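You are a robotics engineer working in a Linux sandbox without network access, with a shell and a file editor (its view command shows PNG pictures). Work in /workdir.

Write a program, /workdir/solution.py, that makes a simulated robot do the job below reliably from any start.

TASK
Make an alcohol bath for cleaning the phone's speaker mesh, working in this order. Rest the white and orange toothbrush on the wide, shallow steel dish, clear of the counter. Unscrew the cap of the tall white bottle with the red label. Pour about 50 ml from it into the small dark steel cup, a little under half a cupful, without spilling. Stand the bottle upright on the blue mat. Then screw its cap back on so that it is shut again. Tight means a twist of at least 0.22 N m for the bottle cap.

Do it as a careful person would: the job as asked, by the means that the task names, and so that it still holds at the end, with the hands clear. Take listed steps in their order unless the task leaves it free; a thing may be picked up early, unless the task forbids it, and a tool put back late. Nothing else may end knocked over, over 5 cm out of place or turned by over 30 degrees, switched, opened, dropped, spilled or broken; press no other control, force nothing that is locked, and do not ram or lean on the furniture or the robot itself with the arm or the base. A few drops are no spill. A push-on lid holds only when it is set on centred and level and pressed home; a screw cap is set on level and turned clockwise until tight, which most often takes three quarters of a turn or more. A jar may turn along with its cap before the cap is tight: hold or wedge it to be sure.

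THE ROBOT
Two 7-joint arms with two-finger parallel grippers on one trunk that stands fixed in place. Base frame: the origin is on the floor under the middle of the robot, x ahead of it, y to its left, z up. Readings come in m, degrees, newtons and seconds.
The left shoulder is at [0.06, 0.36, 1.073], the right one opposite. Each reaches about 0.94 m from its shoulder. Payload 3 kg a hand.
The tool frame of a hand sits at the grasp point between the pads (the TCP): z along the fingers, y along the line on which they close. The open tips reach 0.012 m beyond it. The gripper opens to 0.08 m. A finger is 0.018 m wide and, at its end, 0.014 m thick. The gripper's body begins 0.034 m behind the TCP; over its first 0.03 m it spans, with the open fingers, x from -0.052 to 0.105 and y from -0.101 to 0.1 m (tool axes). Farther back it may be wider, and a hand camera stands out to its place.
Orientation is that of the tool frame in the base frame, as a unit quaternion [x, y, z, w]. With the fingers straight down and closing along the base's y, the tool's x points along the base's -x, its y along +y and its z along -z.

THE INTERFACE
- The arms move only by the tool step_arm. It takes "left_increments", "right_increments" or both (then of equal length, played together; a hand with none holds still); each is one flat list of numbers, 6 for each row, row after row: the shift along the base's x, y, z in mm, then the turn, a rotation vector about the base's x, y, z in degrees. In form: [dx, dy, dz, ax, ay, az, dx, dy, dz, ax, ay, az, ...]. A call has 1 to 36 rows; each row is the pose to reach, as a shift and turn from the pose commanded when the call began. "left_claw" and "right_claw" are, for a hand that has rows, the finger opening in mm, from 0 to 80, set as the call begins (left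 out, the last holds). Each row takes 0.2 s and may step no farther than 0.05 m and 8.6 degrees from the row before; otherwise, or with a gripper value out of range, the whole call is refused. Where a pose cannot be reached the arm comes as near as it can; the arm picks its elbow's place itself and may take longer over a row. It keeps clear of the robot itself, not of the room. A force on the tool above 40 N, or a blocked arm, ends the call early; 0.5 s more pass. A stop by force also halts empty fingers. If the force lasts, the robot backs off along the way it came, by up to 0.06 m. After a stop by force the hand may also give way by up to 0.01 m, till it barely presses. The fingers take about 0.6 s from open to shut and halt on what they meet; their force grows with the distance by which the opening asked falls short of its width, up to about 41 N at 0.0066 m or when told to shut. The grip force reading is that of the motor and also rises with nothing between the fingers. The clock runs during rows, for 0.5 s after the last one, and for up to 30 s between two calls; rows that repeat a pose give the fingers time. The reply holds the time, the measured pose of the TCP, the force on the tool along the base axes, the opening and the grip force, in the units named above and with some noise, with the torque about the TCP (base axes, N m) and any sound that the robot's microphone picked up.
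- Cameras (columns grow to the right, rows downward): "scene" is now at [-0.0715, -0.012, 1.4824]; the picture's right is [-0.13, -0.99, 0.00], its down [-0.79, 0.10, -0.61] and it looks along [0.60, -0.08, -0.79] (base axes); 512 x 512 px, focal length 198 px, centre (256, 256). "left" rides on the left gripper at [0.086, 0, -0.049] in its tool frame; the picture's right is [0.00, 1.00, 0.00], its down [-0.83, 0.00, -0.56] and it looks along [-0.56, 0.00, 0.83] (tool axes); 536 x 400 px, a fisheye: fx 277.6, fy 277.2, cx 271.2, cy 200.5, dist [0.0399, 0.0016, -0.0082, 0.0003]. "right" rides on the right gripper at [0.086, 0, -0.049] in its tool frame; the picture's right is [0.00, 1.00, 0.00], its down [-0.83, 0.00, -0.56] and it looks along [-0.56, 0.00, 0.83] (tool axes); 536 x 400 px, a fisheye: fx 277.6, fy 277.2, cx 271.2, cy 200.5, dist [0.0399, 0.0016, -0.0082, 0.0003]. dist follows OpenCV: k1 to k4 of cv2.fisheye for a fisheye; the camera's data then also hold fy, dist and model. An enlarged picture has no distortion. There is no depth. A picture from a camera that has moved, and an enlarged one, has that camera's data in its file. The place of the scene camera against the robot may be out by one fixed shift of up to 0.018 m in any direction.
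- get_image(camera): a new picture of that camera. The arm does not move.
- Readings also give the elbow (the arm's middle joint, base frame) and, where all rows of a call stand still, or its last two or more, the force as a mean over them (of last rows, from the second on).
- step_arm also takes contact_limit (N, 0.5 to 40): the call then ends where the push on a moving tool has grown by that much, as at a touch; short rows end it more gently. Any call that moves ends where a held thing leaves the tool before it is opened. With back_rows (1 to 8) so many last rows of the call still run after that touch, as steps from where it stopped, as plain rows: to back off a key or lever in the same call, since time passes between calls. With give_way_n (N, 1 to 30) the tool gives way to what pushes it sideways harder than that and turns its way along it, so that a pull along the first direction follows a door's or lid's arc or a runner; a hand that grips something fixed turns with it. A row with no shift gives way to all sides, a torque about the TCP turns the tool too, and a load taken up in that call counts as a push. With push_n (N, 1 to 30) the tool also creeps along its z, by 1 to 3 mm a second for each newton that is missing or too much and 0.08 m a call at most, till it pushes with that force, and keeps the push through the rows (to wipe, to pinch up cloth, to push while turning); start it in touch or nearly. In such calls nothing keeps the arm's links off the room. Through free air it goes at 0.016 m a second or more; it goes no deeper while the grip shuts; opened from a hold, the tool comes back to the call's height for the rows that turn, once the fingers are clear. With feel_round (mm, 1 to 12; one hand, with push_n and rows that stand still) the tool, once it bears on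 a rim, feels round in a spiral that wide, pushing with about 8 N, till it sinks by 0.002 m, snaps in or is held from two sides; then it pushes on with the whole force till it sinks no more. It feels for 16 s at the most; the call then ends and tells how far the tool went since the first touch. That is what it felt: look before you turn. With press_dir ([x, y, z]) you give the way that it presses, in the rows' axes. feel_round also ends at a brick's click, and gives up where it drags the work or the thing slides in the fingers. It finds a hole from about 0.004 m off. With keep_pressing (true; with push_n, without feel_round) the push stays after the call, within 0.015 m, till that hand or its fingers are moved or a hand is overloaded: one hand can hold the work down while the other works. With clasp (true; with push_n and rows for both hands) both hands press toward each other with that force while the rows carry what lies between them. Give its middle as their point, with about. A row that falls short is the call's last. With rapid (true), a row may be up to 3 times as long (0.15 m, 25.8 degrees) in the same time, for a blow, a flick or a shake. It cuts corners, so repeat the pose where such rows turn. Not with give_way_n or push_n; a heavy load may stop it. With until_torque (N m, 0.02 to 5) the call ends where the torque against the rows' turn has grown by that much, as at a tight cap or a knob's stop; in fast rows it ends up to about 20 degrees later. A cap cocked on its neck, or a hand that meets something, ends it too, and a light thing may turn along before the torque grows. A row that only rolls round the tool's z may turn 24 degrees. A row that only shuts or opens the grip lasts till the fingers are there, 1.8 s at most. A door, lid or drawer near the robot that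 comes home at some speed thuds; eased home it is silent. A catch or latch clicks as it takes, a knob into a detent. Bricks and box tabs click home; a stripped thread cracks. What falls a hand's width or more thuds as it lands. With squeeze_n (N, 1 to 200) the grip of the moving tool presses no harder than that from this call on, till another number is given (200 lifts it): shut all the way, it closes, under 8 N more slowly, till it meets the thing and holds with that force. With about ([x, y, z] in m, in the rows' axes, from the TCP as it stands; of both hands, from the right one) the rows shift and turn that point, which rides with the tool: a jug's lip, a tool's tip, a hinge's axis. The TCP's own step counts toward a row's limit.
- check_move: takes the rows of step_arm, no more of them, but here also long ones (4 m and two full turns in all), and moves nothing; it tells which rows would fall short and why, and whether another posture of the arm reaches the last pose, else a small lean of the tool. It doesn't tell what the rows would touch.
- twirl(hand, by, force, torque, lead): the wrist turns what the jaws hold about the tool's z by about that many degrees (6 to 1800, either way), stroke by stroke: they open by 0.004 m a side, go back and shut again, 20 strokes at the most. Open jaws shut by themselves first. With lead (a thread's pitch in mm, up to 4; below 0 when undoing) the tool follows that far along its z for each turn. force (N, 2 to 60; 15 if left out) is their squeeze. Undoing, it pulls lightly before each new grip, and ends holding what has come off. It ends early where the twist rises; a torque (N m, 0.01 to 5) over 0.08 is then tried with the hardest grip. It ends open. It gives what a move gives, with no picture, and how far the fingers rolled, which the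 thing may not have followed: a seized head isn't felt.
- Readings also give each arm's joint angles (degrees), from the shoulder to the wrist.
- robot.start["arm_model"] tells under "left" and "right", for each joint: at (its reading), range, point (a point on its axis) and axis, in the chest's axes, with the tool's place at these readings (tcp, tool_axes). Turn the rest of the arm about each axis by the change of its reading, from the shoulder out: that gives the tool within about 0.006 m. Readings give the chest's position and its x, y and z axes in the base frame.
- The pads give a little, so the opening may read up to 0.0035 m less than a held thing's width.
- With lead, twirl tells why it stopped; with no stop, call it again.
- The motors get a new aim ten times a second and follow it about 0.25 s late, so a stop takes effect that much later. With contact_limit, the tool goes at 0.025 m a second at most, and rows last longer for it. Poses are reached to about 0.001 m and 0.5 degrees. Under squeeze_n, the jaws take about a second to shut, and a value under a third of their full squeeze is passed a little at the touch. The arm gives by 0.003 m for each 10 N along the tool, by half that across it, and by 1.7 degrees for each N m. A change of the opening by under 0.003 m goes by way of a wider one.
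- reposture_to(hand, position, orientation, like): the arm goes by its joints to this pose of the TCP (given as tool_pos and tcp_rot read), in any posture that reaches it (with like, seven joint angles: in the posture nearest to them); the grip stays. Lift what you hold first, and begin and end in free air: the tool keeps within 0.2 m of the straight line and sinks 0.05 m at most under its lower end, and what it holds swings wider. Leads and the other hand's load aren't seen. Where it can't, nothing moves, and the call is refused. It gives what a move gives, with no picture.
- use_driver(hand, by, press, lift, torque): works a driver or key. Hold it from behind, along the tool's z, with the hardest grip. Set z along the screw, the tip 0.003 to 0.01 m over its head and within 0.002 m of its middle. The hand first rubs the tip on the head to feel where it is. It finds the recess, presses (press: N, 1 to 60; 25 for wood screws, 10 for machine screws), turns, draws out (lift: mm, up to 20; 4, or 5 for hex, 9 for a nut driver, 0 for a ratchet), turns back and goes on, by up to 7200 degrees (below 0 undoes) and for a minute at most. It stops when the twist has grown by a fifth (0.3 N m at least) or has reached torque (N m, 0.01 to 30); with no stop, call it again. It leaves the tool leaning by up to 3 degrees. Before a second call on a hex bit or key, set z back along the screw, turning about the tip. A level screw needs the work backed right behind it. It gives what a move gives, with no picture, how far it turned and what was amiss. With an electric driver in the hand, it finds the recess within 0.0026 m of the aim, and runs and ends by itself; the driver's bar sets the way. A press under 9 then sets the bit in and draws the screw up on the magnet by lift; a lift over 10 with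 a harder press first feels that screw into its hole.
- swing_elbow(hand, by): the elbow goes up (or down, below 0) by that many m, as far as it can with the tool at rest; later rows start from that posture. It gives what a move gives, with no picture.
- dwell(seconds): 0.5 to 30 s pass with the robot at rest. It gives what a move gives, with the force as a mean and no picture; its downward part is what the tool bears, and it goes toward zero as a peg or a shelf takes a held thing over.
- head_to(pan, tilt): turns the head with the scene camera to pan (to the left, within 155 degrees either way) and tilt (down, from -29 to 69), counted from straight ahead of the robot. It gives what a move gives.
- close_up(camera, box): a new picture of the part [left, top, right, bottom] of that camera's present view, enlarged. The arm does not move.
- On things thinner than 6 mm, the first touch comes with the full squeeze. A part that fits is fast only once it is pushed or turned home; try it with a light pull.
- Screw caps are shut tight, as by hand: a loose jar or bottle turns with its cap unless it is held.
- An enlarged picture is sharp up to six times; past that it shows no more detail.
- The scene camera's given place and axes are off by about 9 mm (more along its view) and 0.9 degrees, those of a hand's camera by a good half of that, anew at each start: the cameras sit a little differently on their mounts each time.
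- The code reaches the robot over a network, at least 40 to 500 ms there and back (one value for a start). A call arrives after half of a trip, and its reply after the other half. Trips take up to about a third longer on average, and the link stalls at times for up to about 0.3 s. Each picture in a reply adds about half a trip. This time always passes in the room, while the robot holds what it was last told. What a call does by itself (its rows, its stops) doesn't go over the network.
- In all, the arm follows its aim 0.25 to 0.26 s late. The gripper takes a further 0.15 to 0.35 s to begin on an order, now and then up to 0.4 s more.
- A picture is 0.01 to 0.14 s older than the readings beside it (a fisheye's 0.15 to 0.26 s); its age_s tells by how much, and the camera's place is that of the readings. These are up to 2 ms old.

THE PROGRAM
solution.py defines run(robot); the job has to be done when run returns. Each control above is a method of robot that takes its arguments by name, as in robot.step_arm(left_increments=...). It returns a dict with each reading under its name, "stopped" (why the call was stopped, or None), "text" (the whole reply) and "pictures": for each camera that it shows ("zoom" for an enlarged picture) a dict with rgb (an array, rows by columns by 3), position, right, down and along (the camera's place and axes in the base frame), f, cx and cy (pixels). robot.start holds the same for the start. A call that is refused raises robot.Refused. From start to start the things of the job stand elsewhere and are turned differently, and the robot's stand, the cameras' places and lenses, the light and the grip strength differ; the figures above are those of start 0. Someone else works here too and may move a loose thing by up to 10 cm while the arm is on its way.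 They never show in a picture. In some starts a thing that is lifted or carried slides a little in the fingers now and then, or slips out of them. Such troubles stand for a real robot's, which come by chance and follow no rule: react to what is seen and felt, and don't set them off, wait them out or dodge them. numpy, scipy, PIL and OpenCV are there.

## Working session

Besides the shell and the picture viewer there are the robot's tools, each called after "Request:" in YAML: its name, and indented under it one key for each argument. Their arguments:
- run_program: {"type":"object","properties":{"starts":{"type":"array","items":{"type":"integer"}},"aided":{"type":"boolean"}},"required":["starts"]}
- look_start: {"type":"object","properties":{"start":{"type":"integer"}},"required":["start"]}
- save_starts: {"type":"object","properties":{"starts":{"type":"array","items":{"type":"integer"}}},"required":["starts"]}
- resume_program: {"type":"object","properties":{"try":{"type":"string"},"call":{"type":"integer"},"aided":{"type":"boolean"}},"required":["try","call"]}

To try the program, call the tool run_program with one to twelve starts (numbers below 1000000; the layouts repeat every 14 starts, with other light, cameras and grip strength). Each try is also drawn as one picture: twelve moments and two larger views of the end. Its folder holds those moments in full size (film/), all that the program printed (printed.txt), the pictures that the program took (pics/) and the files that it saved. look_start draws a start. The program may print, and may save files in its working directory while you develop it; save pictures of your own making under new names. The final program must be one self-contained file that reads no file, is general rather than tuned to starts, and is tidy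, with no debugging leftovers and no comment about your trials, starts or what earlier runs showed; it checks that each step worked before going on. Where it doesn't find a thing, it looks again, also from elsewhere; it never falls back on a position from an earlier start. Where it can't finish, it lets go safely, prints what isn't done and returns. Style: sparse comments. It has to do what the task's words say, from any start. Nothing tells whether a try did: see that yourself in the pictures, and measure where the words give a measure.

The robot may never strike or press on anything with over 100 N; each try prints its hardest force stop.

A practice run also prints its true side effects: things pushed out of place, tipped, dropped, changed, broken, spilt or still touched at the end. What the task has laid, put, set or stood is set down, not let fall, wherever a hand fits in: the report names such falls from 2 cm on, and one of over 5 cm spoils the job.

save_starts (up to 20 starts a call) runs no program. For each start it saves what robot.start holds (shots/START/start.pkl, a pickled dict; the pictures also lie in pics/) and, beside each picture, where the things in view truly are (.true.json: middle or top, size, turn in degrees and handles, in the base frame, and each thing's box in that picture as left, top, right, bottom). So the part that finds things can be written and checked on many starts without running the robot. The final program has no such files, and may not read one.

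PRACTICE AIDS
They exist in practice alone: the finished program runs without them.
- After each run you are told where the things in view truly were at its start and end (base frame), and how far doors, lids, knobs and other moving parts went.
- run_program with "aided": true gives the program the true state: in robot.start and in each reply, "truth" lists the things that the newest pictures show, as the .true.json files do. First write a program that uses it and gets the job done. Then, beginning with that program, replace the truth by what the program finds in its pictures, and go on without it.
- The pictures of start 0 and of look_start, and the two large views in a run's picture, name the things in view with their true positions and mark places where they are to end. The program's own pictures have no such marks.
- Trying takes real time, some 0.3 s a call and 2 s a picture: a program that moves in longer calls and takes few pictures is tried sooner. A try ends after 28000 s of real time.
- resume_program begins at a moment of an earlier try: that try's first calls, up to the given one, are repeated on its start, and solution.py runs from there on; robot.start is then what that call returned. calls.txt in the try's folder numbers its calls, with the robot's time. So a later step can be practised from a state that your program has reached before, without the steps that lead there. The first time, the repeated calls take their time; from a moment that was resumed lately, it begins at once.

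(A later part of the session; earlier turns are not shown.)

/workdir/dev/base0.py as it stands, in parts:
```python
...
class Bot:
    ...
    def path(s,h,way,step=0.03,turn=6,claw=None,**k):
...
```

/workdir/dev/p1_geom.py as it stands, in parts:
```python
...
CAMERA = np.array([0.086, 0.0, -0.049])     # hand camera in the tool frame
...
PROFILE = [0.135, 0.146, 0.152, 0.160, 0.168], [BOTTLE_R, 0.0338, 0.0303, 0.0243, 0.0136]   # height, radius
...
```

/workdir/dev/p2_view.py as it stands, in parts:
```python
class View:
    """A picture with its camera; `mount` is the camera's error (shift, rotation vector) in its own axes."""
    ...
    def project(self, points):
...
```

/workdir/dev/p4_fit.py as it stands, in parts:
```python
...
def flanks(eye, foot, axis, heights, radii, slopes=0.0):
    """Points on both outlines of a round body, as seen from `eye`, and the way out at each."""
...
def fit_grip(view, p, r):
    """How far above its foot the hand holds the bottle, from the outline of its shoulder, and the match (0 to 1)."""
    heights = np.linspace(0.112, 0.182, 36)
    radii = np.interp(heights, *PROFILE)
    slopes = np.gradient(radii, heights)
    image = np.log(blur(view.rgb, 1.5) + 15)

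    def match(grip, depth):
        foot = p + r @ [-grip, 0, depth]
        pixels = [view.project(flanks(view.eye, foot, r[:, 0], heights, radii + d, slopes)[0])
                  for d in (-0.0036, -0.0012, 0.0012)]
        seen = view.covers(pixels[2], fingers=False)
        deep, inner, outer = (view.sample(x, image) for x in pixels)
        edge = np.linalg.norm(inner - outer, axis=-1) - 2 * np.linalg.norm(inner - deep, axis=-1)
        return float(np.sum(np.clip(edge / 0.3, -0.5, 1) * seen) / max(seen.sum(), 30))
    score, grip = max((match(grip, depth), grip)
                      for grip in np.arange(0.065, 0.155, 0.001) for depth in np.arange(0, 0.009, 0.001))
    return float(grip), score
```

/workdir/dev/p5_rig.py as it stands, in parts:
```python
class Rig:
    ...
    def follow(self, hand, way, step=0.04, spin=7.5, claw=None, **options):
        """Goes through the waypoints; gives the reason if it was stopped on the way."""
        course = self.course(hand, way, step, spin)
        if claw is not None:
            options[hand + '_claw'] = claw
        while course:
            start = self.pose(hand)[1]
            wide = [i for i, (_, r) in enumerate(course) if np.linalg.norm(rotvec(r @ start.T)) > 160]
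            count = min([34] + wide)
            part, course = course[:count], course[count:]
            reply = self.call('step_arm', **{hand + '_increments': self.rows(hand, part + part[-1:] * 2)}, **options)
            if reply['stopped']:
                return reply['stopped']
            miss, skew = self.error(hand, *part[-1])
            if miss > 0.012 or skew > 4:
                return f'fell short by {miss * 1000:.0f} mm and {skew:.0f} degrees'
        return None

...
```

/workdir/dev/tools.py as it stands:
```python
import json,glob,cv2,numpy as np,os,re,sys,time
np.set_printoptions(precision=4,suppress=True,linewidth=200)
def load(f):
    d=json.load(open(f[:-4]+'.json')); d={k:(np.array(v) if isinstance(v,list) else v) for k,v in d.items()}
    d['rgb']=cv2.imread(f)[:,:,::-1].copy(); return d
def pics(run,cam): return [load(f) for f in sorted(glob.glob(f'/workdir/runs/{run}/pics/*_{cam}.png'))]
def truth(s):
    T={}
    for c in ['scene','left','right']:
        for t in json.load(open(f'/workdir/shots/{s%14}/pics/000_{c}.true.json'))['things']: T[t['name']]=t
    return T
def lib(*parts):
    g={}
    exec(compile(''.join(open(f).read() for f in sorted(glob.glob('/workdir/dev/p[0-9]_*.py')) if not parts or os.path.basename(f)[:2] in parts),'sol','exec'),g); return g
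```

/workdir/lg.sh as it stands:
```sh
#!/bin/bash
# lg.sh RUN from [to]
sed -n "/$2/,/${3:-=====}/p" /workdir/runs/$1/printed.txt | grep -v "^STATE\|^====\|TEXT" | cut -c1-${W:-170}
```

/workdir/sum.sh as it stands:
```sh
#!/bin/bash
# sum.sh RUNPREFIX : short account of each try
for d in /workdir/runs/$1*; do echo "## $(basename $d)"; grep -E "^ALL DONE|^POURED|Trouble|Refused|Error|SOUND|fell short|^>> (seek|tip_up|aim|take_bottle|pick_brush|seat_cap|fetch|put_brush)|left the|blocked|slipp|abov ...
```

```bash
cd /workdir && ./sum.sh 017; W=150 ./lg.sh 017_start13 '>> work_spot' | grep -v "^<< [a-z_]* None\|CAM\|bottle cap\|arm l\|dwell\|find_top\|>> carry" | sed 's/q \[[^]]*\]//; s/step_arm//; s/alcohol //' | head -90
```

```text
## 017_start10
pick_brush;put_brush;take_bottle; -271.0 off;aim (81.0000);POURED 49.6 48.1 2.4 89.5;tip_up;seat_cap; sank; 232.0 tight;DONE 49.565481422663936;
115/113 75/72 
## 017_start11
pick_brush;put_brush;take_bottle; -441.0 off;aim (81.0000);POURED 59.0 55.2 2.42 90.5;tip_up;seat_cap; sank; 262.0 tight;DONE 59.04157013420545;
75/76 
## 017_start12
pick_brush;put_brush;take_bottle; -441.0 off;aim (81.0000);POURED 37.2 39.0 2.39 89.0;POURED 51.4 42.9 2.39 89.5;tip_up;seat_cap; sank; 232.0 tight;DONE 51.44784137850527;
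75/75 
## 017_start13
pick_brush;put_brush;take_bottle; -441.0 off;aim (81.0000);tip_up;tip_up;tip_up;tip_up;tip_up;tip_up; raise Trouble('the bottle could not be brought over the cup');<run_path>.Trouble: the bottle could not be brought over the cup;
75/75 75/133 45/134 
## 017_start4
pick_brush;put_brush;take_bottle; -271.0 off;aim (81.0000);POURED 53.3 48.7 2.41 90.0;tip_up;seat_cap; sank; 262.0 tight;DONE 53.3366218281149;
115/114 75/74 
## 017_start9
pick_brush;put_brush;take_bottle; -271.0 off;aim (81.0000);POURED 54.6 52.6 2.44 90.0;tip_up;seat_cap; 252.0 tight;DONE 54.59937988338774;
75/74 
>> work_spot ()
<< work_spot ([ 0.485  -0.135   0.8005],50)
>> lift (0.0300)
   TRUE bottle [0.497, -0.187, 0.923] tilt 0
60 100s  r [0.4941, -0.1918, 0.9053]  F [0.1, -1.2, -2.3] w 0.0715 
   [63] fit_grip (0.0740,0.6644)
   GRIP 0.075 true 0.075
   TRUE bottle [0.487, -0.134, 0.923] tilt 1
64 106s  r [0.4835, -0.1386, 0.9058]  F [-0.3, 0.5, -1.9] w 0.0715 
   [67] fit_grip (0.0750,0.6578)
   GRIP 0.075 true 0.076
>> set_down ([ 0.485  -0.135   0.8005])
   TRUE bottle [0.487, -0.132, 0.893] tilt 0
68 112s  r [0.4827, -0.1365, 0.8758]  F [-0.1, -0.2, 0.3] w 0.0715 stopped in row 18 (right hand): the force o
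70 115s  r [0.4828, -0.1366, 0.8758]  F [-0.4, 0.2, 0.3] w 0.0801 
71 116s  r [0.483, -0.1366, 0.8759]  F [-0.2, 1.2, 0.0] w 0.0801 
>> close_on_bottle ()
72 118s  r [0.483, -0.1366, 0.8759]  F [-0.4, -1.3, 1.0] w 0.0711 
<< close_on_bottle True
   [75] find_ring ([ 0.4871 -0.1321  0.9893],1.0000)
   [78] find_ring ([ 0.4867 -0.1314  0.9896],0.9667)
81 178s twirl l [0.4872, -0.1315, 0.9943]  F [-1.5, 0.1, 0.0] w 0.0323 it has come off its thread and is still held
   [84] find_ring ([ 0.488  -0.1317  0.9856],1.0000)
   [87] find_ring ([ 0.4862 -0.1319  0.9853],1.0000)
>> pour ()
>> park ()
>> lift (0.0620)
   TRUE bottle [0.491, -0.128, 0.897] tilt 0
90 203s  r [0.4826, -0.1372, 0.9372]  F [-0.3, -1.1, -2.2] w 0.0714 
   [93] fit_grip (0.1320,0.1270)
   GRIP 0.075 true 0.133
   TRUE bottle [0.584, -0.305, 0.898] tilt 1
94 215s  r [0.5741, -0.3127, 0.9384]  F [-0.3, -0.4, -2.1] w 0.0714 
   [97] fit_grip (0.1300,0.1374)
   GRIP 0.075 true 0.133
   TRUE bottle [0.602, -0.34, 0.897] tilt 0
98 220s  r [0.5918, -0.3482, 0.9375]  F [0.3, 0.7, 0.1] w 0.0714 
   [101] fit_grip (0.1320,0.1863)
   GRIP 0.075 true 0.134
   TRUE bottle [0.654, -0.442, 0.897] tilt 1
102 228s  r [0.6448, -0.4503, 0.9373]  F [-0.3, -0.1, -1.8] w 0.0714 
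   [105] fit_grip (0.1320,0.1348)
   GRIP 0.075 true 0.133
   TRUE bottle [0.623, -0.552, 0.896] tilt 1
106 236s  r [0.6136, -0.5604, 0.9368]  F [0.0, -0.1, -1.8] w 0.0714 
   [109] fit_grip (0.1320,0.1062)
   GRIP 0.075 true 0.134
>> aim (81.0000)
>> watch_cup ()
   [112] find_ring ([ 0.5212 -0.4472  0.8525],0.9833)
<< watch_cup True
   TRUE bottle [0.621, -0.551, 0.897] tilt 1
113 248s  r [0.6117, -0.559, 0.9374]  F [0.2, 0.1, -2.1] w 0.0714 
   [116] fit_grip (0.1300,0.1322)
   GRIP 0.075 true 0.134
   [117] find_ring ([ 0.5213 -0.4475  0.8525],0.9750)
   TRUE bottle [0.639, -0.573, 0.917] tilt 69
118 256s  r [0.6047, -0.5518, 0.9309]  F [-0.4, 0.9, -2.0] w 0.0714 
   [121] fit_grip (0.0910,0.0614)
   GRIP 0.075 true 0.134
>> find_mouth ()
   [122] find_ring ([ 0.5524 -0.4439  0.9759],0.3833)
<< find_mouth False
>> tip_up ()
   TRUE bottle [0.622, -0.552, 0.895] tilt 1
123 264s  r [0.612, -0.5603, 0.9361]  F [1.0, -0.2, -1.6] w 0.0714 
   [126] fit_grip (0.1320,0.2010)
   GRIP 0.075 true 0.134
>> watch_cup ()
   [128] find_ring ([ 0.5211 -0.4479  0.8525],0.9833)
<< watch_cup True
129 268s  r [0.612, -0.5604, 0.9366]  F [-0.6, 0.0, -1.8] w 0.0714 
   [132] fit_grip (0.1320,0.1654)
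   GRIP 0.075 true 0.134
   [133] find_ring ([ 0.5211 -0.4478  0.8525],0.9833)
   TRUE bottle [0.638, -0.573, 0.916] tilt 69
134 276s  r [0.6037, -0.5523, 0.9305]  F [0.3, -0.2, -2.2] w 0.0714 
   [137] fit_grip (0.0900,0.0683)
   GRIP 0.075 true 0.134
>> find_mouth ()
   [138] find_ring ([ 0.5511 -0.4446  0.9757],0.3833)
<< find_mouth False
>> tip_up ()
   TRUE bottle [0.621, -0.553, 0.896] tilt 1
139 284s  r [0.6114, -0.5608, 0.9369]  F [0.7, 1.0, -2.3] w 0.0714 
   [142] fit_grip (0.1300,0.1385)
   GRIP 0.075 true 0.134
>> watch_cup ()
   [144] find_ring ([ 0.5211 -0.4478  0.8525],0.9833)
<< watch_cup True
```

```bash
cd /workdir
for r in runs/016_start{6,8} runs/017_start{4,9,10,11,12}; do grep fit_grip $r/printed.txt | sed 's/.*(0\.\([0-9]*\)0,0\.\(..\).*/\1:\2/' | tr '\n' ' '; echo; done
python3 - <<'EOF'
s=open('dev/p4_fit.py').read()
s=s.replace('''    """How far above its foot the hand holds the bottle, from the outline of its shoulder, and the match (0 to 1)."""''','''    """The held bottle's foot in the tool frame, from the outline of its shoulder, and the match (0 to 1)."""''')
s=s.replace('''    score, grip = max((match(grip, depth), grip)
                      for grip in np.arange(0.065, 0.14, 0.001) for depth in np.arange(0, 0.009, 0.001))''','XX')
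i=s.index("    score, grip = max(")
s=s[:i]+'''    score, grip, depth = max((match(grip, depth), grip, depth)
                             for grip in np.arange(0.065, 0.155, 0.001) for depth in np.arange(0, 0.02, 0.001))
    return np.array([-grip, 0, depth]), score


'''
open('dev/p4_fit.py','w').write(s)
EOF
cat > dev/t11.py <<'EOF'
import sys; sys.path.insert(0,'dev')
from tools import *
g=lib('p1','p2','p3','p4'); globals().update(g)
ims=[]
for run,idx in [('017_start13',[-22,-21,-17,-15,-13]),('017_start4',[-15,-14,-13,-8]),('016_start8',[-14,-13,-6])]:
  txt=open(f'runs/{run}/printed.txt').read()
  m=re.findall(r'calibrate \(\[(.*?)\]',txt); mount=np.array(m[-1].split(),float)
  P=[d for d in pics(run,'right') if abs(d['along'][2])<0.7]
  P=[d for d in P]
  keep=[]
  for d in P:
    if not keep or np.linalg.norm(keep[-1]['position']-d['position'])>0.002: keep.append(d)
  for d in keep[2:8]:
    v=View(d,'right',mount); A=np.column_stack([d[k] for k in ('right','down','along')]); C=np.array([[0,1,0],[-0.829,0,-0.559],[-0.559,0,0.829]]).T
    r=A@C.T; p=d['position']-r@CAMERA
    t=time.time(); res=fit_grip(v,p,r); print(run,res,round(time.time()-t,2))
    h=np.linspace(0.1,0.186,60); R=np.interp(h,*PROFILE); im=d['rgb'][:,:,::-1].copy()
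    for x,y in v.project(flanks(v.eye,p+r@res[0],r[:,0],h,R,np.gradient(R,h))[0]): cv2.circle(im,(int(x),int(y)),3,(0,0,255),-1)
    ims.append(cv2.resize(im,None,fx=.5,fy=.5))
cv2.imwrite('v/a.png',np.vstack([np.hstack(ims[i:i+6]) for i in range(0,len(ims),6)]))
EOF
python3 dev/t11.py
```

```text
116:28 115:36 075:43 075:43 075:45 075:38 075:42 075:46 077:44 075:38 075:45 075:38 075:43 075:43 076:47 075:47 
115:38 115:64 076:90 076:86 076:75 075:72 076:81 075:88 077:63 072:80 073:82 073:79 073:79 072:86 073:68 077:67 
114:48 114:60 074:79 074:88 075:88 074:92 074:85 074:85 074:51 074:82 075:91 075:86 075:67 075:71 075:64 
074:94 074:93 075:93 074:93 074:90 074:89 074:90 075:89 076:44 076:88 075:89 076:90 075:93 075:93 075:92 
113:68 112:64 073:90 073:89 073:82 073:88 073:89 074:57 073:88 073:85 073:89 073:91 072:90 072:93 
075:37 075:43 074:45 074:64 073:41 072:37 073:40 073:42 072:86 073:41 074:33 073:41 074:72 075:61 074:64 
076:52 075:70 073:88 073:84 073:80 073:80 073:75 077:55 076:78 075:73 076:71 075:83 075:82 076:85 
017_start13 (array([-0.075,  0.   ,  0.005]), 0.7615624630089962) 0.58
017_start13 (array([-0.075,  0.   ,  0.005]), 0.7108221343069365) 0.58
017_start13 (array([-0.134,  0.   ,  0.012]), 0.6383710437350802) 0.57
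017_start13 (array([-0.134,  0.   ,  0.012]), 0.6725283728705512) 0.57
017_start13 (array([-0.134,  0.   ,  0.012]), 0.638411733839247) 0.57
017_start13 (array([-0.133,  0.   ,  0.011]), 0.7187834845648872) 0.57
017_start4 (array([-0.113,  0.   ,  0.007]), 0.6047938172246369) 0.58
017_start4 (array([-0.113,  0.   ,  0.007]), 0.634857607559419) 0.57
017_start4 (array([-0.075,  0.   ,  0.004]), 0.8822583844584804) 0.57
017_start4 (array([-0.075,  0.   ,  0.004]), 0.8873400534352949) 0.57
017_start4 (array([-0.075,  0.   ,  0.004]), 0.8901642830141129) 0.57
017_start4 (array([-0.075,  0.   ,  0.004]), 0.9080545979161416) 0.58
016_start8 (array([-0.114,  0.   ,  0.003]), 0.49329185485839844) 0.62
016_start8 (array([-0.115,  0.   ,  0.004]), 0.6928802066379123) 0.57
016_start8 (array([-0.076,  0.   ,  0.004]), 0.916021816066054) 0.57
016_start8 (array([-0.076,  0.   ,  0.004]), 0.9205969513439741) 0.57
016_start8 (array([-0.076,  0.   ,  0.005]), 0.8957626588882939) 0.57
016_start8 (array([-0.076,  0.   ,  0.005]), 0.8924883565595073) 0.57
```

View /workdir/v/a.png

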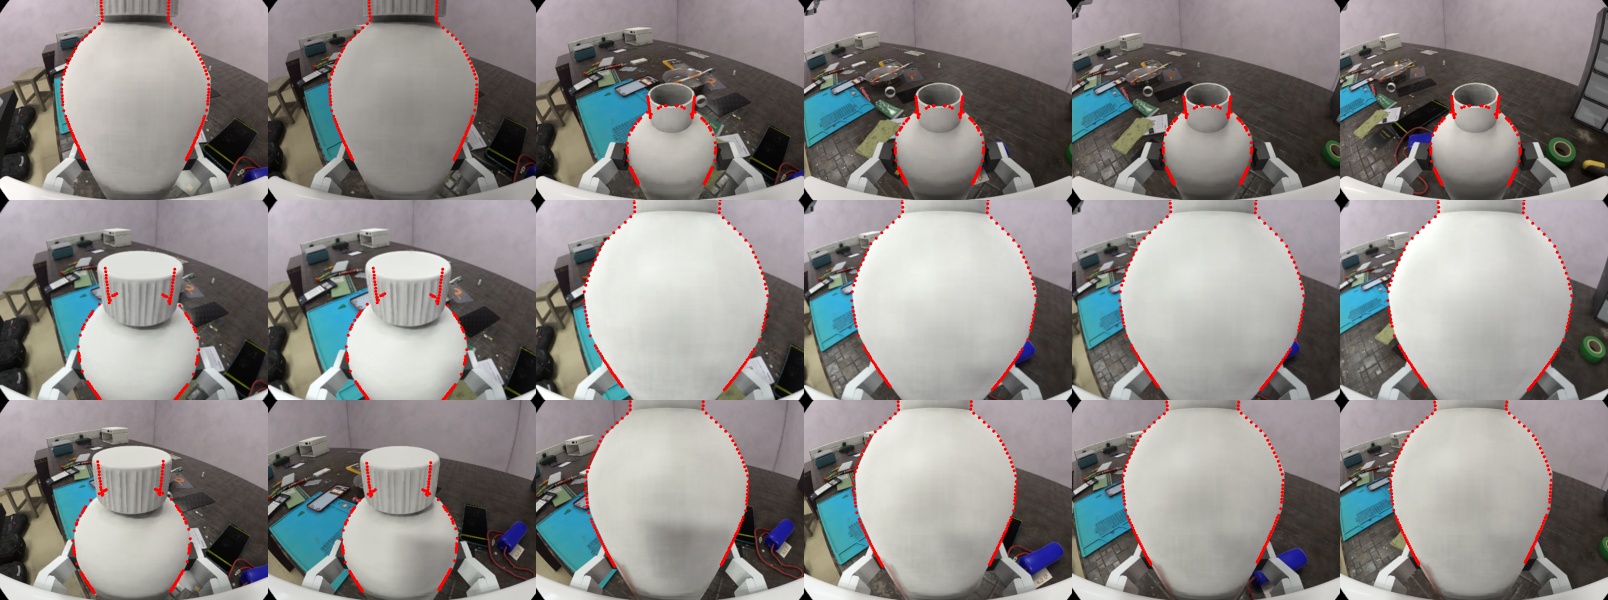

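```bash
cd /workdir && wc -l dev/*.py && cat mk.sh && cat dev/p1_geom.py && cat dev/p5_rig.py
```

```text
   83 dev/base0.py
   20 dev/exp1.py
   25 dev/exp2.py
   36 dev/exp3.py
   16 dev/exp4.py
   34 dev/kin.py
   59 dev/log.py
   77 dev/p1_geom.py
  166 dev/p2_view.py
  146 dev/p3_find.py
  138 dev/p4_fit.py
  134 dev/p5_rig.py
  599 dev/p6_job.py
    8 dev/run1.py
   27 dev/run2.py
   19 dev/search1.py
   10 dev/sheet.py
   21 dev/stages.py
   12 dev/t1.py
   21 dev/t10.py
   20 dev/t11.py
   23 dev/t2.py
   19 dev/t3.py
   12 dev/t4.py
   10 dev/t5.py
    8 dev/t6.py
    9 dev/t7.py
    9 dev/t8.py
   17 dev/t9.py
   14 dev/tools.py
   13 dev/x_dose.py
 1805 total
#!/bin/bash
cd /workdir; cat dev/p[0-9]_*.py "$@" > solution.py; [ $# -gt 0 ] && sed -i "s/^            self.poured = seen if/            print('POURED', round(seen, 1), round(felt, 1), round(full, 2), tilt)\n&/" solution.py; python3 -c "import ast;ast.parse(open('solution.py').read())"; wc -l solution.py
"""Alcohol bath: brush into the dish, bottle opened, 50 ml poured, bottle stood on the mat and shut.

The right hand holds the bottle from the side. The left hand moves the brush, works the cap
and watches the pour. All places come from the hand cameras, which are calibrated first.
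"""
import cv2
import numpy as np
from scipy import ndimage
from scipy.optimize import least_squares
from scipy.spatial import ConvexHull
from scipy.spatial.transform import Rotation

UP = np.array([0.0, 0.0, 1.0])
CAMERA = np.array([0.086, 0.0, -0.049])     # hand camera in the tool frame
SIGHT = np.array([-0.56, 0.0, 0.83])

# Sizes of the things, in m.
BOTTLE_R, BOTTLE_H, MOUTH_R = 0.0362, 0.186, 0.01235
PROFILE = [0.135, 0.146, 0.152, 0.160, 0.168], [BOTTLE_R, 0.0338, 0.0303, 0.0243, 0.0136]   # height, radius
CAP_R, CAP_H, CAP_TOP = 0.0164, 0.019, 0.189
CUP_R, CUP_H = 0.0313, 0.052
CUP_FLOOR, CUP_FLOOR_R, CUP_TAPER = 0.002, 0.0269, 0.065
DISH_R, DISH_H = 0.074, 0.042
BRUSH_PATCH, MAT_H = 0.066, 0.004           # from the brush's waist to its orange tail


class Trouble(Exception):
    """A step failed and could not be put right."""


def unit(v):
    return np.asarray(v, float) / np.linalg.norm(v, axis=-1, keepdims=True)


def turn(axis, degrees):
    return Rotation.from_rotvec(unit(axis) * np.radians(degrees)).as_matrix()


def rotvec(matrix):
    return Rotation.from_matrix(matrix).as_rotvec(degrees=True)


def heading(degrees):
    return np.array([np.cos(np.radians(degrees)), np.sin(np.radians(degrees)), 0.0])


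def bearing(v):
    return float(np.degrees(np.arctan2(v[1], v[0])))


def at_height(p, z):
    return np.array([p[0], p[1], z], float)


def flat_distance(a, b):
    return float(np.hypot(a[0] - b[0], a[1] - b[1]))


def fingers_down(yaw, lean=0.0):
    """Camera on the side opposite to `yaw`; a positive lean lifts the camera."""
    return turn(UP, yaw) @ turn([0, 1, 0], lean) @ np.diag([-1.0, 1.0, -1.0])


def wrist_yaw(rotation):
    """The yaw of `fingers_down`, counted the way that the wrist has room to turn."""
    return (bearing(rotation[:, 1]) + 150) % 360 - 240


def fingers_level(yaw, roll=0.0):
    """Fingers level toward `yaw`, camera on top; a positive roll tips a held bottle to their right."""
    return turn(heading(yaw), roll) @ fingers_down(yaw + 180, 90)


def viewpoint(target, rotation, distance):
    return np.asarray(target) - rotation @ (CAMERA + distance * SIGHT), rotation


class Rig:
    """Moves and pictures, with the latest readings at hand."""

    def __init__(self, robot):
        self.robot, self.state = robot, robot.start
        self.mount = {'left': np.zeros(6), 'right': np.zeros(6)}
        self.lens = {hand: (robot.start['pictures'][hand], self.pose(hand)) for hand in self.mount}

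    def call(self, name, **arguments):
        reply = getattr(self.robot, name)(**arguments)
        if 'left_tool_pos' in reply:
            self.state = reply
        return reply

    def pose(self, hand):
        return np.array(self.state[hand + '_tool_pos']), Rotation.from_quat(self.state[hand + '_tcp_rot']).as_matrix()

    def width(self, hand):
        return self.state[hand + '_gripper_width']

    def wait(self, seconds):
        """Rests, and gives the weight that the right hand bore meanwhile."""
        return -self.call('dwell', seconds=seconds)['right_mean force'][2]

    def rows(self, hand, poses):
        p, r = self.pose(hand)
        return [round(float(x), 3) for q, s in poses for x in (*(q - p) * 1000, *rotvec(s @ r.T))]

    def course(self, hand, way, step, spin, count=None):
        """Poses through the waypoints that set off and arrive gently; None keeps a place or a rotation."""
        poses = [self.pose(hand)]
        for p, r in way:
            p0, r0 = poses[-1]
            p, r = p0 if p is None else np.array(p, float), r0 if r is None else r
            sweep = wrist_yaw(r) - wrist_yaw(r0)
            if hand == 'left' and abs(sweep) > 150:
                poses.append(((p0 + p) / 2, turn(UP, sweep / 2) @ r0))
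            poses.append((p, r))
        turns = [rotvec(b[1] @ a[1].T) for a, b in zip(poses, poses[1:])]
        lengths = [max(np.linalg.norm(b[0] - a[0]) / step, np.linalg.norm(t) / spin, 1e-6)
                   for a, b, t in zip(poses, poses[1:], turns)]
        marks = np.r_[0, np.cumsum(lengths)]
        count = count or int(np.ceil(marks[-1] + min(marks[-1], 2)))
        pace = np.minimum(np.minimum(np.arange(count), np.arange(count)[::-1]) + 1, 3)
        course = []
        for s in np.cumsum(pace) / pace.sum() * marks[-1]:
            i = min(np.searchsorted(marks, s), len(lengths)) - 1
            part = (s - marks[i]) / lengths[i]
            course.append((poses[i][0] + part * (poses[i + 1][0] - poses[i][0]),
                           Rotation.from_rotvec(turns[i] * part, degrees=True).as_matrix() @ poses[i][1]))
        return course

    def follow(self, hand, way, step=0.04, spin=7.5, claw=None, **options):
        """Goes through the waypoints; gives the reason if it was stopped on the way."""
        course = self.course(hand, way, step, spin)
        if claw is not None:
            options[hand + '_claw'] = claw
        while course:
            start = self.pose(hand)[1]
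            wide = [i for i, (_, r) in enumerate(course) if np.linalg.norm(rotvec(r @ start.T)) > 160]
            count = min([34] + wide)
            part, course = course[:count], course[count:]
            reply = self.call('step_arm', **{hand + '_increments': self.rows(hand, part + part[-1:] * 2)}, **options)
            if reply['stopped']:
                return reply['stopped']
            miss, skew = self.error(hand, *part[-1])
            if miss > 0.012 or skew > 4:
                return f'fell short by {miss * 1000:.0f} mm and {skew:.0f} degrees'
        return None

    def error(self, hand, p, r):
        now = self.pose(hand)
        return np.linalg.norm(now[0] - p), np.linalg.norm(rotvec(now[1] @ r.T))

    def go(self, hand, *way, **options):
        stopped = self.follow(hand, way, **options)
        if stopped:
            raise Trouble(f'the {hand} arm did not arrive ({stopped})')

    def go_both(self, left, right):
        goals = {'left': left, 'right': right}
        count = max(len(self.course(hand, [goal], 0.04, 7.5)) for hand, goal in goals.items())
        courses = {hand: self.course(hand, [goal], 0.04, 7.5, min(count, 33)) for hand, goal in goals.items()}
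        self.call('step_arm', **{hand + '_increments': self.rows(hand, c + c[-1:] * 3) for hand, c in courses.items()})

    def trim(self, hand, p, r):
        """Takes out what a move left over."""
        for _ in range(3):
            miss, skew = self.error(hand, p, r)
            if miss < 0.0006 and skew < 0.4:
                return
            self.go(hand, (p, r))

    def repose(self, hand, p, r, like):
        reply = self.call('reposture_to', hand=hand, position=[float(x) for x in p],
                          orientation=Rotation.from_matrix(r).as_quat().tolist(), like=like)
        if reply['stopped']:
            raise Trouble(f'the {hand} arm could not change its posture ({reply["stopped"]})')

    def grip(self, hand, opening, **options):
        self.call('step_arm', **{hand + '_increments': [0] * 18, hand + '_claw': opening}, **options)
        return self.width(hand)

    def still(self, hand, name, **arguments):
        """A picture taken with the hand at rest."""
        before = self.camera(hand).data
        for _ in range(4):
            picture = self.call(name, camera=hand, **arguments)['pictures']['zoom' if arguments else hand]
            if np.linalg.norm(picture['position'] - before['position']) < 0.0012:
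                break
            before = picture
            self.wait(1)
        return picture

    def look(self, hand):
        return View(self.still(hand, 'get_image'), hand, self.mount[hand])

    def camera(self, hand):
        """The hand's camera where it is now, with its first picture in place of a new one."""
        (picture, (p0, r0)), (p, r) = self.lens[hand], self.pose(hand)
        moved = {k: r @ r0.T @ picture[k] for k in ('right', 'down', 'along')}
        moved['position'] = p + r @ r0.T @ (picture['position'] - p0)
        return View({**picture, **moved}, hand, self.mount[hand])

    def zoom(self, hand, point, size):
        """A close-up, about `size` m wide, round the point."""
        camera = self.camera(hand)
        height, width = camera.rgb.shape[:2]
        half = min(max(size / 2 * camera.f[0] / np.linalg.norm(point - camera.eye), 22), height / 2 - 1)
        x, y = np.clip(camera.project(point), half, [width - half, height - half])
        box = [int(x - half), int(y - half), int(x + half), int(y + half)]
        return View(self.still(hand, 'close_up', box=box), hand, self.mount[hand])
```

```bash
cd /workdir && sed -n 1,420p dev/p6_job.py
```

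```text
SHOULDERS = {'left': np.array([0.06, 0.36, 1.073]), 'right': np.array([0.06, -0.36, 1.073])}
AREAS = {'left': np.array([0.64, 0.12, 0.8]), 'right': np.array([0.60, -0.33, 0.8])}
BENCH = np.array([0.3, -0.75]), np.array([1.05, 0.45])
SURVEY = [(0.05, -0.03, -45, 8, 0.40), (0, 0.04, 0, -5, 0.48), (0.04, 0.04, 55, 8, 0.40),
          (-0.06, -0.02, 15, 30, 0.36), (0, 0, 0, 20, 0.43)]        # shift, yaw, lean, distance
SIDE_POSTURE = [-25, 20, 10, 140, 100, 80, 15]
LOW_GRIP, HIGH_GRIP, GRIP_DEPTH = 0.075, 0.115, 0.003
CAP_REACH, CAP_GRIP, PITCH = 0.73, 0.004, 3
POUR_YAW, POUR_HEIGHT, OVER_CUP = 40, 0.12, 0.062
DOSE, ML_WEIGHT = 50, 0.0077                                        # ml, and N for each
BRUSH_LEAN, MAT_YAW = 15, 75


class Bench(Rig):
    """Finds the things and keeps their last known places."""

    def __init__(self, robot):
        super().__init__(robot)
        self.level, self.place, self.tail = 0.8, {}, None
        self.views, self.outline, self.blue = [], None, None

    def survey(self):
        views = {hand: [self.camera(hand)] for hand in AREAS}
        levels = {}
        for shift in (0, -0.06, 0.06):
            for dx, dy, yaw, lean, distance in SURVEY:
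                self.go_both(*(viewpoint(area + [dx, dy + shift, 0], fingers_down(yaw, lean), distance)
                               for area in AREAS.values()))
                for hand in AREAS:
                    views[hand].insert(0, self.look(hand))
            for hand, area in AREAS.items():
                result = calibrate(views[hand], area, counter_level(views[hand], area))
                if result:
                    self.mount[hand], levels[hand] = result
            if len(levels) == 2 and abs(levels['left'] - levels['right']) < 0.004:
                break
        else:
            raise Trouble('the cameras could not be calibrated')
        self.level = (levels['left'] + levels['right']) / 2
        self.views = views['left'] + views['right']
        for name in ('mat', 'brush', 'dish', 'bottle', 'cup'):
            self.spot(name, self.views, *BENCH)

    def spot(self, name, views, low, high):
        """Notes the thing's place if the views show it within these bounds."""
        found = getattr(self, 'spot_' + name)(views, low, high)
        if found is not None:
            self.place[name] = at_height(found, self.level)
        return found is not None

    def spot_mat(self, views, low, high):
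        grid = Grid(low, high, 0.003)
        found = find_mat(views, grid, self.level)
        if found is None:
            return None
        self.outline, self.blue = found[0], (grid, found[1])
        return (self.outline.min(0) + self.outline.max(0)) / 2

    def spot_brush(self, views, low, high):
        middle, tail, score = find_brush(views, Grid(low - 0.08, high + 0.08, 0.0025), self.level)
        if score < 0.5:
            return None
        self.tail = tail
        return middle

    def spot_dish(self, views, low, high):
        centre, score = find_rings(views, Grid(low - 0.06, high + 0.06, 0.002), self.level + DISH_H, DISH_R)[0]
        return centre if score > 0.3 else None

    def spot_bottle(self, views, low, high):
        if 'bottle' in self.place:
            foot, share = fit_bottle(views, self.place['bottle'])
            if share > 0.5 and flat_distance(foot, self.place['bottle']) < 0.012:
                return foot
        foot, score = find_bottle(views, Grid(low, high, 0.005), self.level)
        if score < 0.4:
            return None
        foot, share = fit_bottle(views, foot)
        return foot if share > 0.35 else None

    def spot_cup(self, views, low, high):
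        for centre, score in find_rings(views, Grid(low - 0.03, high + 0.03, 0.0015), self.level + CUP_H, CUP_R, 4):
            rim = self.fit_rim(views[-1].hand, centre)[0] if score > 0.35 else None
            if rim is not None:
                return rim
        return None

    def fit_rim(self, hand, rim):
        """The middle of the cup's bright rim, if a close-up shows it about here, and that close-up."""
        view = self.zoom(hand, rim + 0.028 * UP, 0.15)
        rim, share = find_ring(view, rim, CUP_R, 'line', 0.009, moves=np.eye(3)[:2])
        return rim if share > 0.5 else None, view

    def glance(self, hand, name):
        """Looks for the thing round its last place without moving."""
        near, reach = self.place[name][:2], 0.28 if name == 'mat' else 0.14
        return self.spot(name, [self.look(hand)], near - reach, near + reach)

    def seek(self, hand, name):
        """Looks for the thing from several sides above its last place, then over the whole bench."""
        spots = [self.place[name]] if name in self.place else []
        spots += [AREAS[hand] + [0, dy, 0] for dy in (0, -0.15, 0.15)]
        self.go(hand, (at_height(self.pose(hand)[0], max(self.pose(hand)[0][2], self.level + 0.27)), None))
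        for target in spots:
            views = []
            for side in (0, 40, -40):
                yaw = bearing(target - SHOULDERS[hand]) + side
                self.follow(hand, [viewpoint(target, fingers_down(yaw, 8), 0.41)])
                views.append(self.look(hand))
                if len(views) > 1 and self.spot(name, views, target[:2] - 0.22, target[:2] + 0.22):
                    return
        raise Trouble(f'the {name} was not found')

    def refind(self, hand, name):
        if name not in self.place or not self.glance(hand, name):
            self.seek(hand, name)


class Job(Bench):
    def __init__(self, robot):
        super().__init__(robot)
        self.yaw, self.grip_height, self.grip_depth, self.poured = None, None, GRIP_DEPTH, 0

    def park(self):
        p = self.pose('left')[0]
        self.go('left', (at_height(p, max(p[2], self.level + 0.28)), None),
                viewpoint(AREAS['left'] + [-0.04, 0.04, 0], fingers_down(-50, 12), 0.42))

    # The brush

    def lay_brush(self):
        for _ in range(5):
            for name in ('dish', 'brush'):
                if name not in self.place:
                    self.seek('left', name)
            if self.pick_brush():
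                self.put_brush()
                if self.brush_on_dish():
                    return self.park()
            self.grip('left', 36)
            self.seek('left', 'brush')
        raise Trouble('the toothbrush would not stay on the dish')

    def brush_grip(self, rise):
        yaw = bearing(self.tail)
        yaw = yaw - 180 if 40 < yaw < 160 else yaw
        return self.place['brush'] + (0.0175 + rise) * UP, fingers_down(yaw, BRUSH_LEAN)

    def pick_brush(self):
        for _ in range(4):
            for rise in (0.12, 0.05):
                before = self.place['brush']
                self.go('left', self.brush_grip(rise), claw=36)
                if not self.glance('left', 'brush'):
                    return False
                if flat_distance(before, self.place['brush']) > 0.015:
                    break
            else:
                self.go('left', self.brush_grip(0.015), step=0.02)
                self.follow('left', [self.brush_grip(-0.007)], step=0.0015, contact_limit=3)
                self.go('left', (self.pose('left')[0] + 0.002 * UP, None))
                return 0.003 < self.grip('left', 0) < 0.024
        return False

    def dish_grip(self, rise, slope):
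        """One end of the brush on the dish's floor, the other over its far rim."""
        outward = bearing(self.place['dish'] - SHOULDERS['left'])
        point = self.place['dish'] + 0.032 * heading(outward) + (0.019 + 0.09 * np.sin(np.radians(slope)) + rise) * UP
        return point, fingers_down(outward + 180, BRUSH_LEAN + slope)

    def put_brush(self):
        self.follow('left', [(self.pose('left')[0] + 0.03 * UP, None)], step=0.01)
        for _ in range(4):
            before = self.place['dish']
            slope = 17 if flat_distance(before, SHOULDERS['left']) < 0.86 else 27
            p, r = self.dish_grip(0.04, slope)
            here = self.pose('left')[0]
            stopped = self.follow('left', [(at_height(0.8 * here + 0.2 * p, p[2]), None), (p, r)], step=0.025, spin=6)
            if self.width('left') < 0.003:
                return
            if stopped:
                raise Trouble(f'the toothbrush could not be brought to the dish ({stopped})')
            self.refind('left', 'dish')
            if flat_distance(before, self.place['dish']) < 0.012:
                break
        else:
            raise Trouble('the dish did not stay in one place')
        self.follow('left', [self.dish_grip(0.02, slope)], step=0.01)
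        self.follow('left', [self.dish_grip(-0.006, slope)], step=0.0015, contact_limit=2.5)
        self.grip('left', 36)
        self.go('left', (self.pose('left')[0] + 0.03 * UP, None), step=0.01)

    def brush_on_dish(self):
        views, dish = [], self.place['dish']
        self.go('left', (at_height(self.pose('left')[0], self.level + 0.13), None))
        for side in (-0.05, 0.05):
            outward = bearing(dish - SHOULDERS['left'])
            p, r = viewpoint(dish, fingers_down(outward + 180, 48), 0.25)
            self.follow('left', [(p + side * r[:, 1], r)])
            views.append(self.look('left'))
        self.spot('dish', views, dish[:2] - 0.14, dish[:2] + 0.14)
        area, height = orange_in_dish(views, self.place['dish'])
        return area > 0.00006 and height < 0.058

    # The bottle

    def side_grip(self, foot, height, back=0.0, yaw=None):
        yaw = self.yaw if yaw is None else yaw
        return foot + height * UP - (GRIP_DEPTH + back) * heading(yaw), fingers_level(yaw)

    def cup_in_way(self, foot, yaw):
        offset = self.place['cup'] - foot
        return offset @ heading(yaw) < 0.04 and abs(offset @ heading(yaw + 90)) < 0.15

    def easy_yaw(self, foot):
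        """A way for the fingers that leaves the right wrist neither too near the shoulder nor too far."""
        return next((yaw for yaw in range(45, 90, 5)
                     if flat_distance(foot - 0.33 * heading(yaw), SHOULDERS['right']) > 0.27), 90)

    def take_bottle(self):
        self.refind('right', 'cup')
        self.refind('right', 'bottle')
        for attempt in range(6):
            foot = self.place['bottle']
            self.yaw = self.easy_yaw(foot)
            self.grip_height = HIGH_GRIP if self.cup_in_way(foot, self.yaw) else LOW_GRIP
            above = self.side_grip(foot, 0.27, 0.12)[0]
            self.repose('right', above, fingers_down(self.yaw + 180, 70), SIDE_POSTURE)
            for back in (0.12, 0.065, 0):
                if not self.glance('right', 'bottle'):
                    self.back_out(0)
                    self.seek('right', 'bottle')
                    break
                if flat_distance(foot, self.place['bottle']) > 0.015:
                    self.back_out(0)
                    break
                goal = self.side_grip(self.place['bottle'], self.grip_height, back)
                if back:
                    self.go('right', goal, step=0.025, claw=80)
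                else:
                    self.go('right', self.side_grip(self.place['bottle'], self.grip_height, 0.055), step=0.01)
                    self.follow('right', [goal], step=0.006, contact_limit=3)
            else:
                if self.close_on_bottle():
                    return
                self.back_out(0.07)
        raise Trouble('the bottle could not be gripped')

    def close_on_bottle(self):
        self.grip('right', 0)
        return self.holds_bottle()

    def holds_bottle(self):
        return 0.066 < self.width('right') < 0.076

    def back_out(self, distance):
        self.grip('right', 80)
        p, r = self.pose('right')
        p = p - distance * r[:, 2]
        self.go('right', (p, r), (at_height(p, self.level + 0.27), r), step=0.025)

    def held_foot(self):
        p, r = self.pose('right')
        return p + r @ [-self.grip_height, 0, GRIP_DEPTH]

    def work_spot(self):
        """A bare place on the counter where the left hand reaches the cap and the right one fits low."""
        grid = Grid(*BENCH, 0.005)
        points = grid.points(self.level)
        rims = [self.place[name] + radius * spokes(UP, 12)
                for name, radius in (('bottle', BOTTLE_R + 0.006), ('cup', CUP_R), ('dish', DISH_R))]
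        cost = 4 * clutter_map(self.views, grid, self.level) + np.linalg.norm(points - self.place['bottle'], axis=-1)
        cost += 50 * np.maximum(BOTTLE_R - depth_in(grid, np.vstack([self.outline] + rims)), 0)
        cost += 50 * np.maximum(BOTTLE_R + 0.008 + depth_in(grid, self.outline), 0)
        cost += 20 * np.maximum(np.linalg.norm((points - SHOULDERS['left'])[..., :2], axis=-1) - CAP_REACH, 0)
        for spot, _ in grid.peaks(-cost, self.level, 40, 0.008):
            for yaw in range(50, 20, -5):
                if not self.cup_in_way(spot, yaw) and flat_distance(spot, self.place['cup']) > 0.1:
                    return spot, yaw
        raise Trouble('there is no free place to open the bottle')

    def check_bottle(self):
        """Notes how far the bottle has slid down in the fingers."""
        if not self.holds_bottle():
            raise Trouble('the bottle slipped out of the fingers')
        grip, score = fit_grip(self.look('right'), *self.pose('right'))
        if score > 0.45 and grip > self.grip_height + 0.003:
            self.grip_height = grip

    def carry(self, foot, yaw):
        """Moves the upright bottle in stages, and lifts it by as much as it slides."""
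        self.yaw, bumps = yaw, 0
        for _ in range(12):
            start, grip = self.held_foot(), self.grip_height
            part = min(0.2 / max(flat_distance(start, foot), 1e-6), 1)
            stage = at_height(start + part * (foot - start), max(foot[2], start[2] + part * (foot[2] - start[2])))
            way = [self.side_grip(stage, grip)]
            if stage[2] > start[2] + 0.005:
                way.insert(0, (self.pose('right')[0] + (stage[2] - start[2]) * UP, None))
            stopped = self.follow('right', way, step=0.012, spin=2.5, contact_limit=6)
            self.check_bottle()
            if stopped:
                bumps += 1
                foot = foot + 0.01 * UP
            elif part == 1 and self.grip_height < grip + 0.008:
                return
            if bumps > 3:
                break
        raise Trouble(f'the bottle could not be carried ({stopped})')

    def lift(self, height):
        self.go('right', self.side_grip(self.place['bottle'] + height * UP, self.grip_height), step=0.008)
        self.check_bottle()

    def set_down(self, spot):
        """Stands the bottle on the spot below it, lets it settle on its foot and grips it again low."""
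        self.follow('right', [self.side_grip(spot - 0.03 * UP, self.grip_height)], step=0.002, contact_limit=3)
        if self.wait(1) > 1.2:
            self.follow('right', [(self.pose('right')[0] - 0.004 * UP, None)], step=0.001, contact_limit=3)
        self.place['bottle'] = at_height(self.held_foot(), spot[2])
        self.grip('right', 80)
        self.grip_height = LOW_GRIP
        self.go('right', self.side_grip(self.place['bottle'], LOW_GRIP), step=0.01)
        if not self.close_on_bottle():
            raise Trouble('the bottle was lost as it was set down')

    def find_top(self, height, radius, feature):
        """The middle of the cap or the mouth; looks from two opposite sides cancel the camera's error."""
        centre = self.place['bottle'] + height * UP
        for rise in (0.055, 0.08):
            fits = []
            for yaw in (-210, -30) if wrist_yaw(self.pose('left')[1]) < -120 else (-30, -210):
                self.go('left', (centre + rise * UP, fingers_down(yaw)), step=0.03)
                fits.append(find_ring(self.zoom('left', centre, 0.07), centre, radius, feature, 0.012))
            found = [c for c, share in fits if share > 0.6 and abs(c[2] - centre[2]) < 0.006]
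            if found and flat_distance(found[0], found[-1]) < 0.005:
                return np.mean(found, 0)
        return None

    def holds_cap(self):
        return 0.028 < self.width('left') < 0.036

    def open_bottle(self):
        self.take_bottle()
        spot, yaw = self.work_spot()
        self.lift(0.03)
        self.carry(spot + 0.03 * UP, yaw)
        self.set_down(spot)
        self.go('left', (self.place['bottle'] + 0.28 * UP, fingers_down(-170)), claw=50)
        top = self.find_top(CAP_TOP, CAP_R, 'fall')
        if top is None:
            raise Trouble('the cap was not found')
        self.go('left', (top + 0.02 * UP, None))
        self.follow('left', [(at_height(top, self.level + CAP_TOP - CAP_GRIP), None)], step=0.003, contact_limit=4)
        for _ in range(3):
            reply = self.call('twirl', hand='left', by=-900, force=40, lead=-PITCH)
            if self.holds_cap():
                break
        else:
            raise Trouble(f'the cap did not come off ({reply["stopped"]})')
        self.go('left', (self.pose('left')[0] + 0.05 * UP, None), step=0.005)
        if self.find_top(BOTTLE_H, MOUTH_R, 'rise') is None:
            raise Trouble('the open mouth was not seen')

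    # The pour

    def watch_cup(self):
        """Takes the left camera to where it sees the cup's far wall; False if it does not see the cup."""
        for _ in range(3):
            cup = self.place['cup']
            far = flat_distance(cup, SHOULDERS['left'])
            yaw = bearing(cup - SHOULDERS['left']) - np.interp(far, [0.9, 1.05], [25, 8])
            away = max(far - 0.69, 0.3)
            r = fingers_down(yaw, -28)
            eye = cup - away * heading(yaw) + (CUP_H + 1.04 * away) * UP
            self.follow('left', [(eye - r @ CAMERA, r)])
            if not (self.read_cup() or self.glance('left', 'cup')):
                return False
            if flat_distance(cup, self.place['cup']) < 0.02:
                return True
        return False

    def read_cup(self):
        """A close-up of the cup and the lip above it, if the rim is still about where it was."""
        rim, view = self.fit_rim('left', self.place['cup'] + CUP_H * UP)
        if rim is None:
            return None
        self.place['cup'] = at_height(rim, self.level)
        return view

    def pour_grip(self, tilt, back=0.0):
        """The bottle tipped to the left of the fingers; at no `back` its lip is over the cup's middle when level."""
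        reach = BOTTLE_H - self.grip_height + 0.003 + back
        along = reach * heading(POUR_YAW + 90) + self.grip_depth * heading(POUR_YAW)
        rise = max(back / 2, (self.grip_height - 0.06) * np.cos(np.radians(tilt)))
        return self.place['cup'] - along + (POUR_HEIGHT + rise) * UP, fingers_level(POUR_YAW, -tilt)

    def find_mouth(self, view=None):
        """Notes where the mouth sits in the right hand, in case the bottle has slid or turned."""
        p, r = self.pose('right')
        mouth, reach = p + r @ [BOTTLE_H - self.grip_height, 0, self.grip_depth], 0.008 if view else 0.03
        view = view or self.zoom('left', mouth, 0.11)
        mouth, share = find_ring(view, mouth, MOUTH_R, 'rise', reach, r[:, 0], r.T[[0, 2]])
        if share > 0.4:
            length, _, self.grip_depth = (mouth - p) @ r
            self.grip_height = BOTTLE_H - length
        return share > 0.4

    def on_aim(self, view):
        """True if the close-up shows the cup, and the mouth where it pours into it."""
        return bool(view) and self.find_mouth(view) and flat_distance(self.pour_grip(90)[0], self.pose('right')[0]) < 0.006

    def beside_cup(self, back=0.03):
        return at_height(self.pour_grip(0, back)[0] + GRIP_DEPTH * heading(POUR_YAW), self.level + OVER_CUP)

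    def behind_cup(self):
        """The bottle's way round the cup, from its left to its right."""
        return [self.place['cup'] + 0.125 * heading(a) + OVER_CUP * UP for a in (55, 0)]

    def tip_up(self):
```

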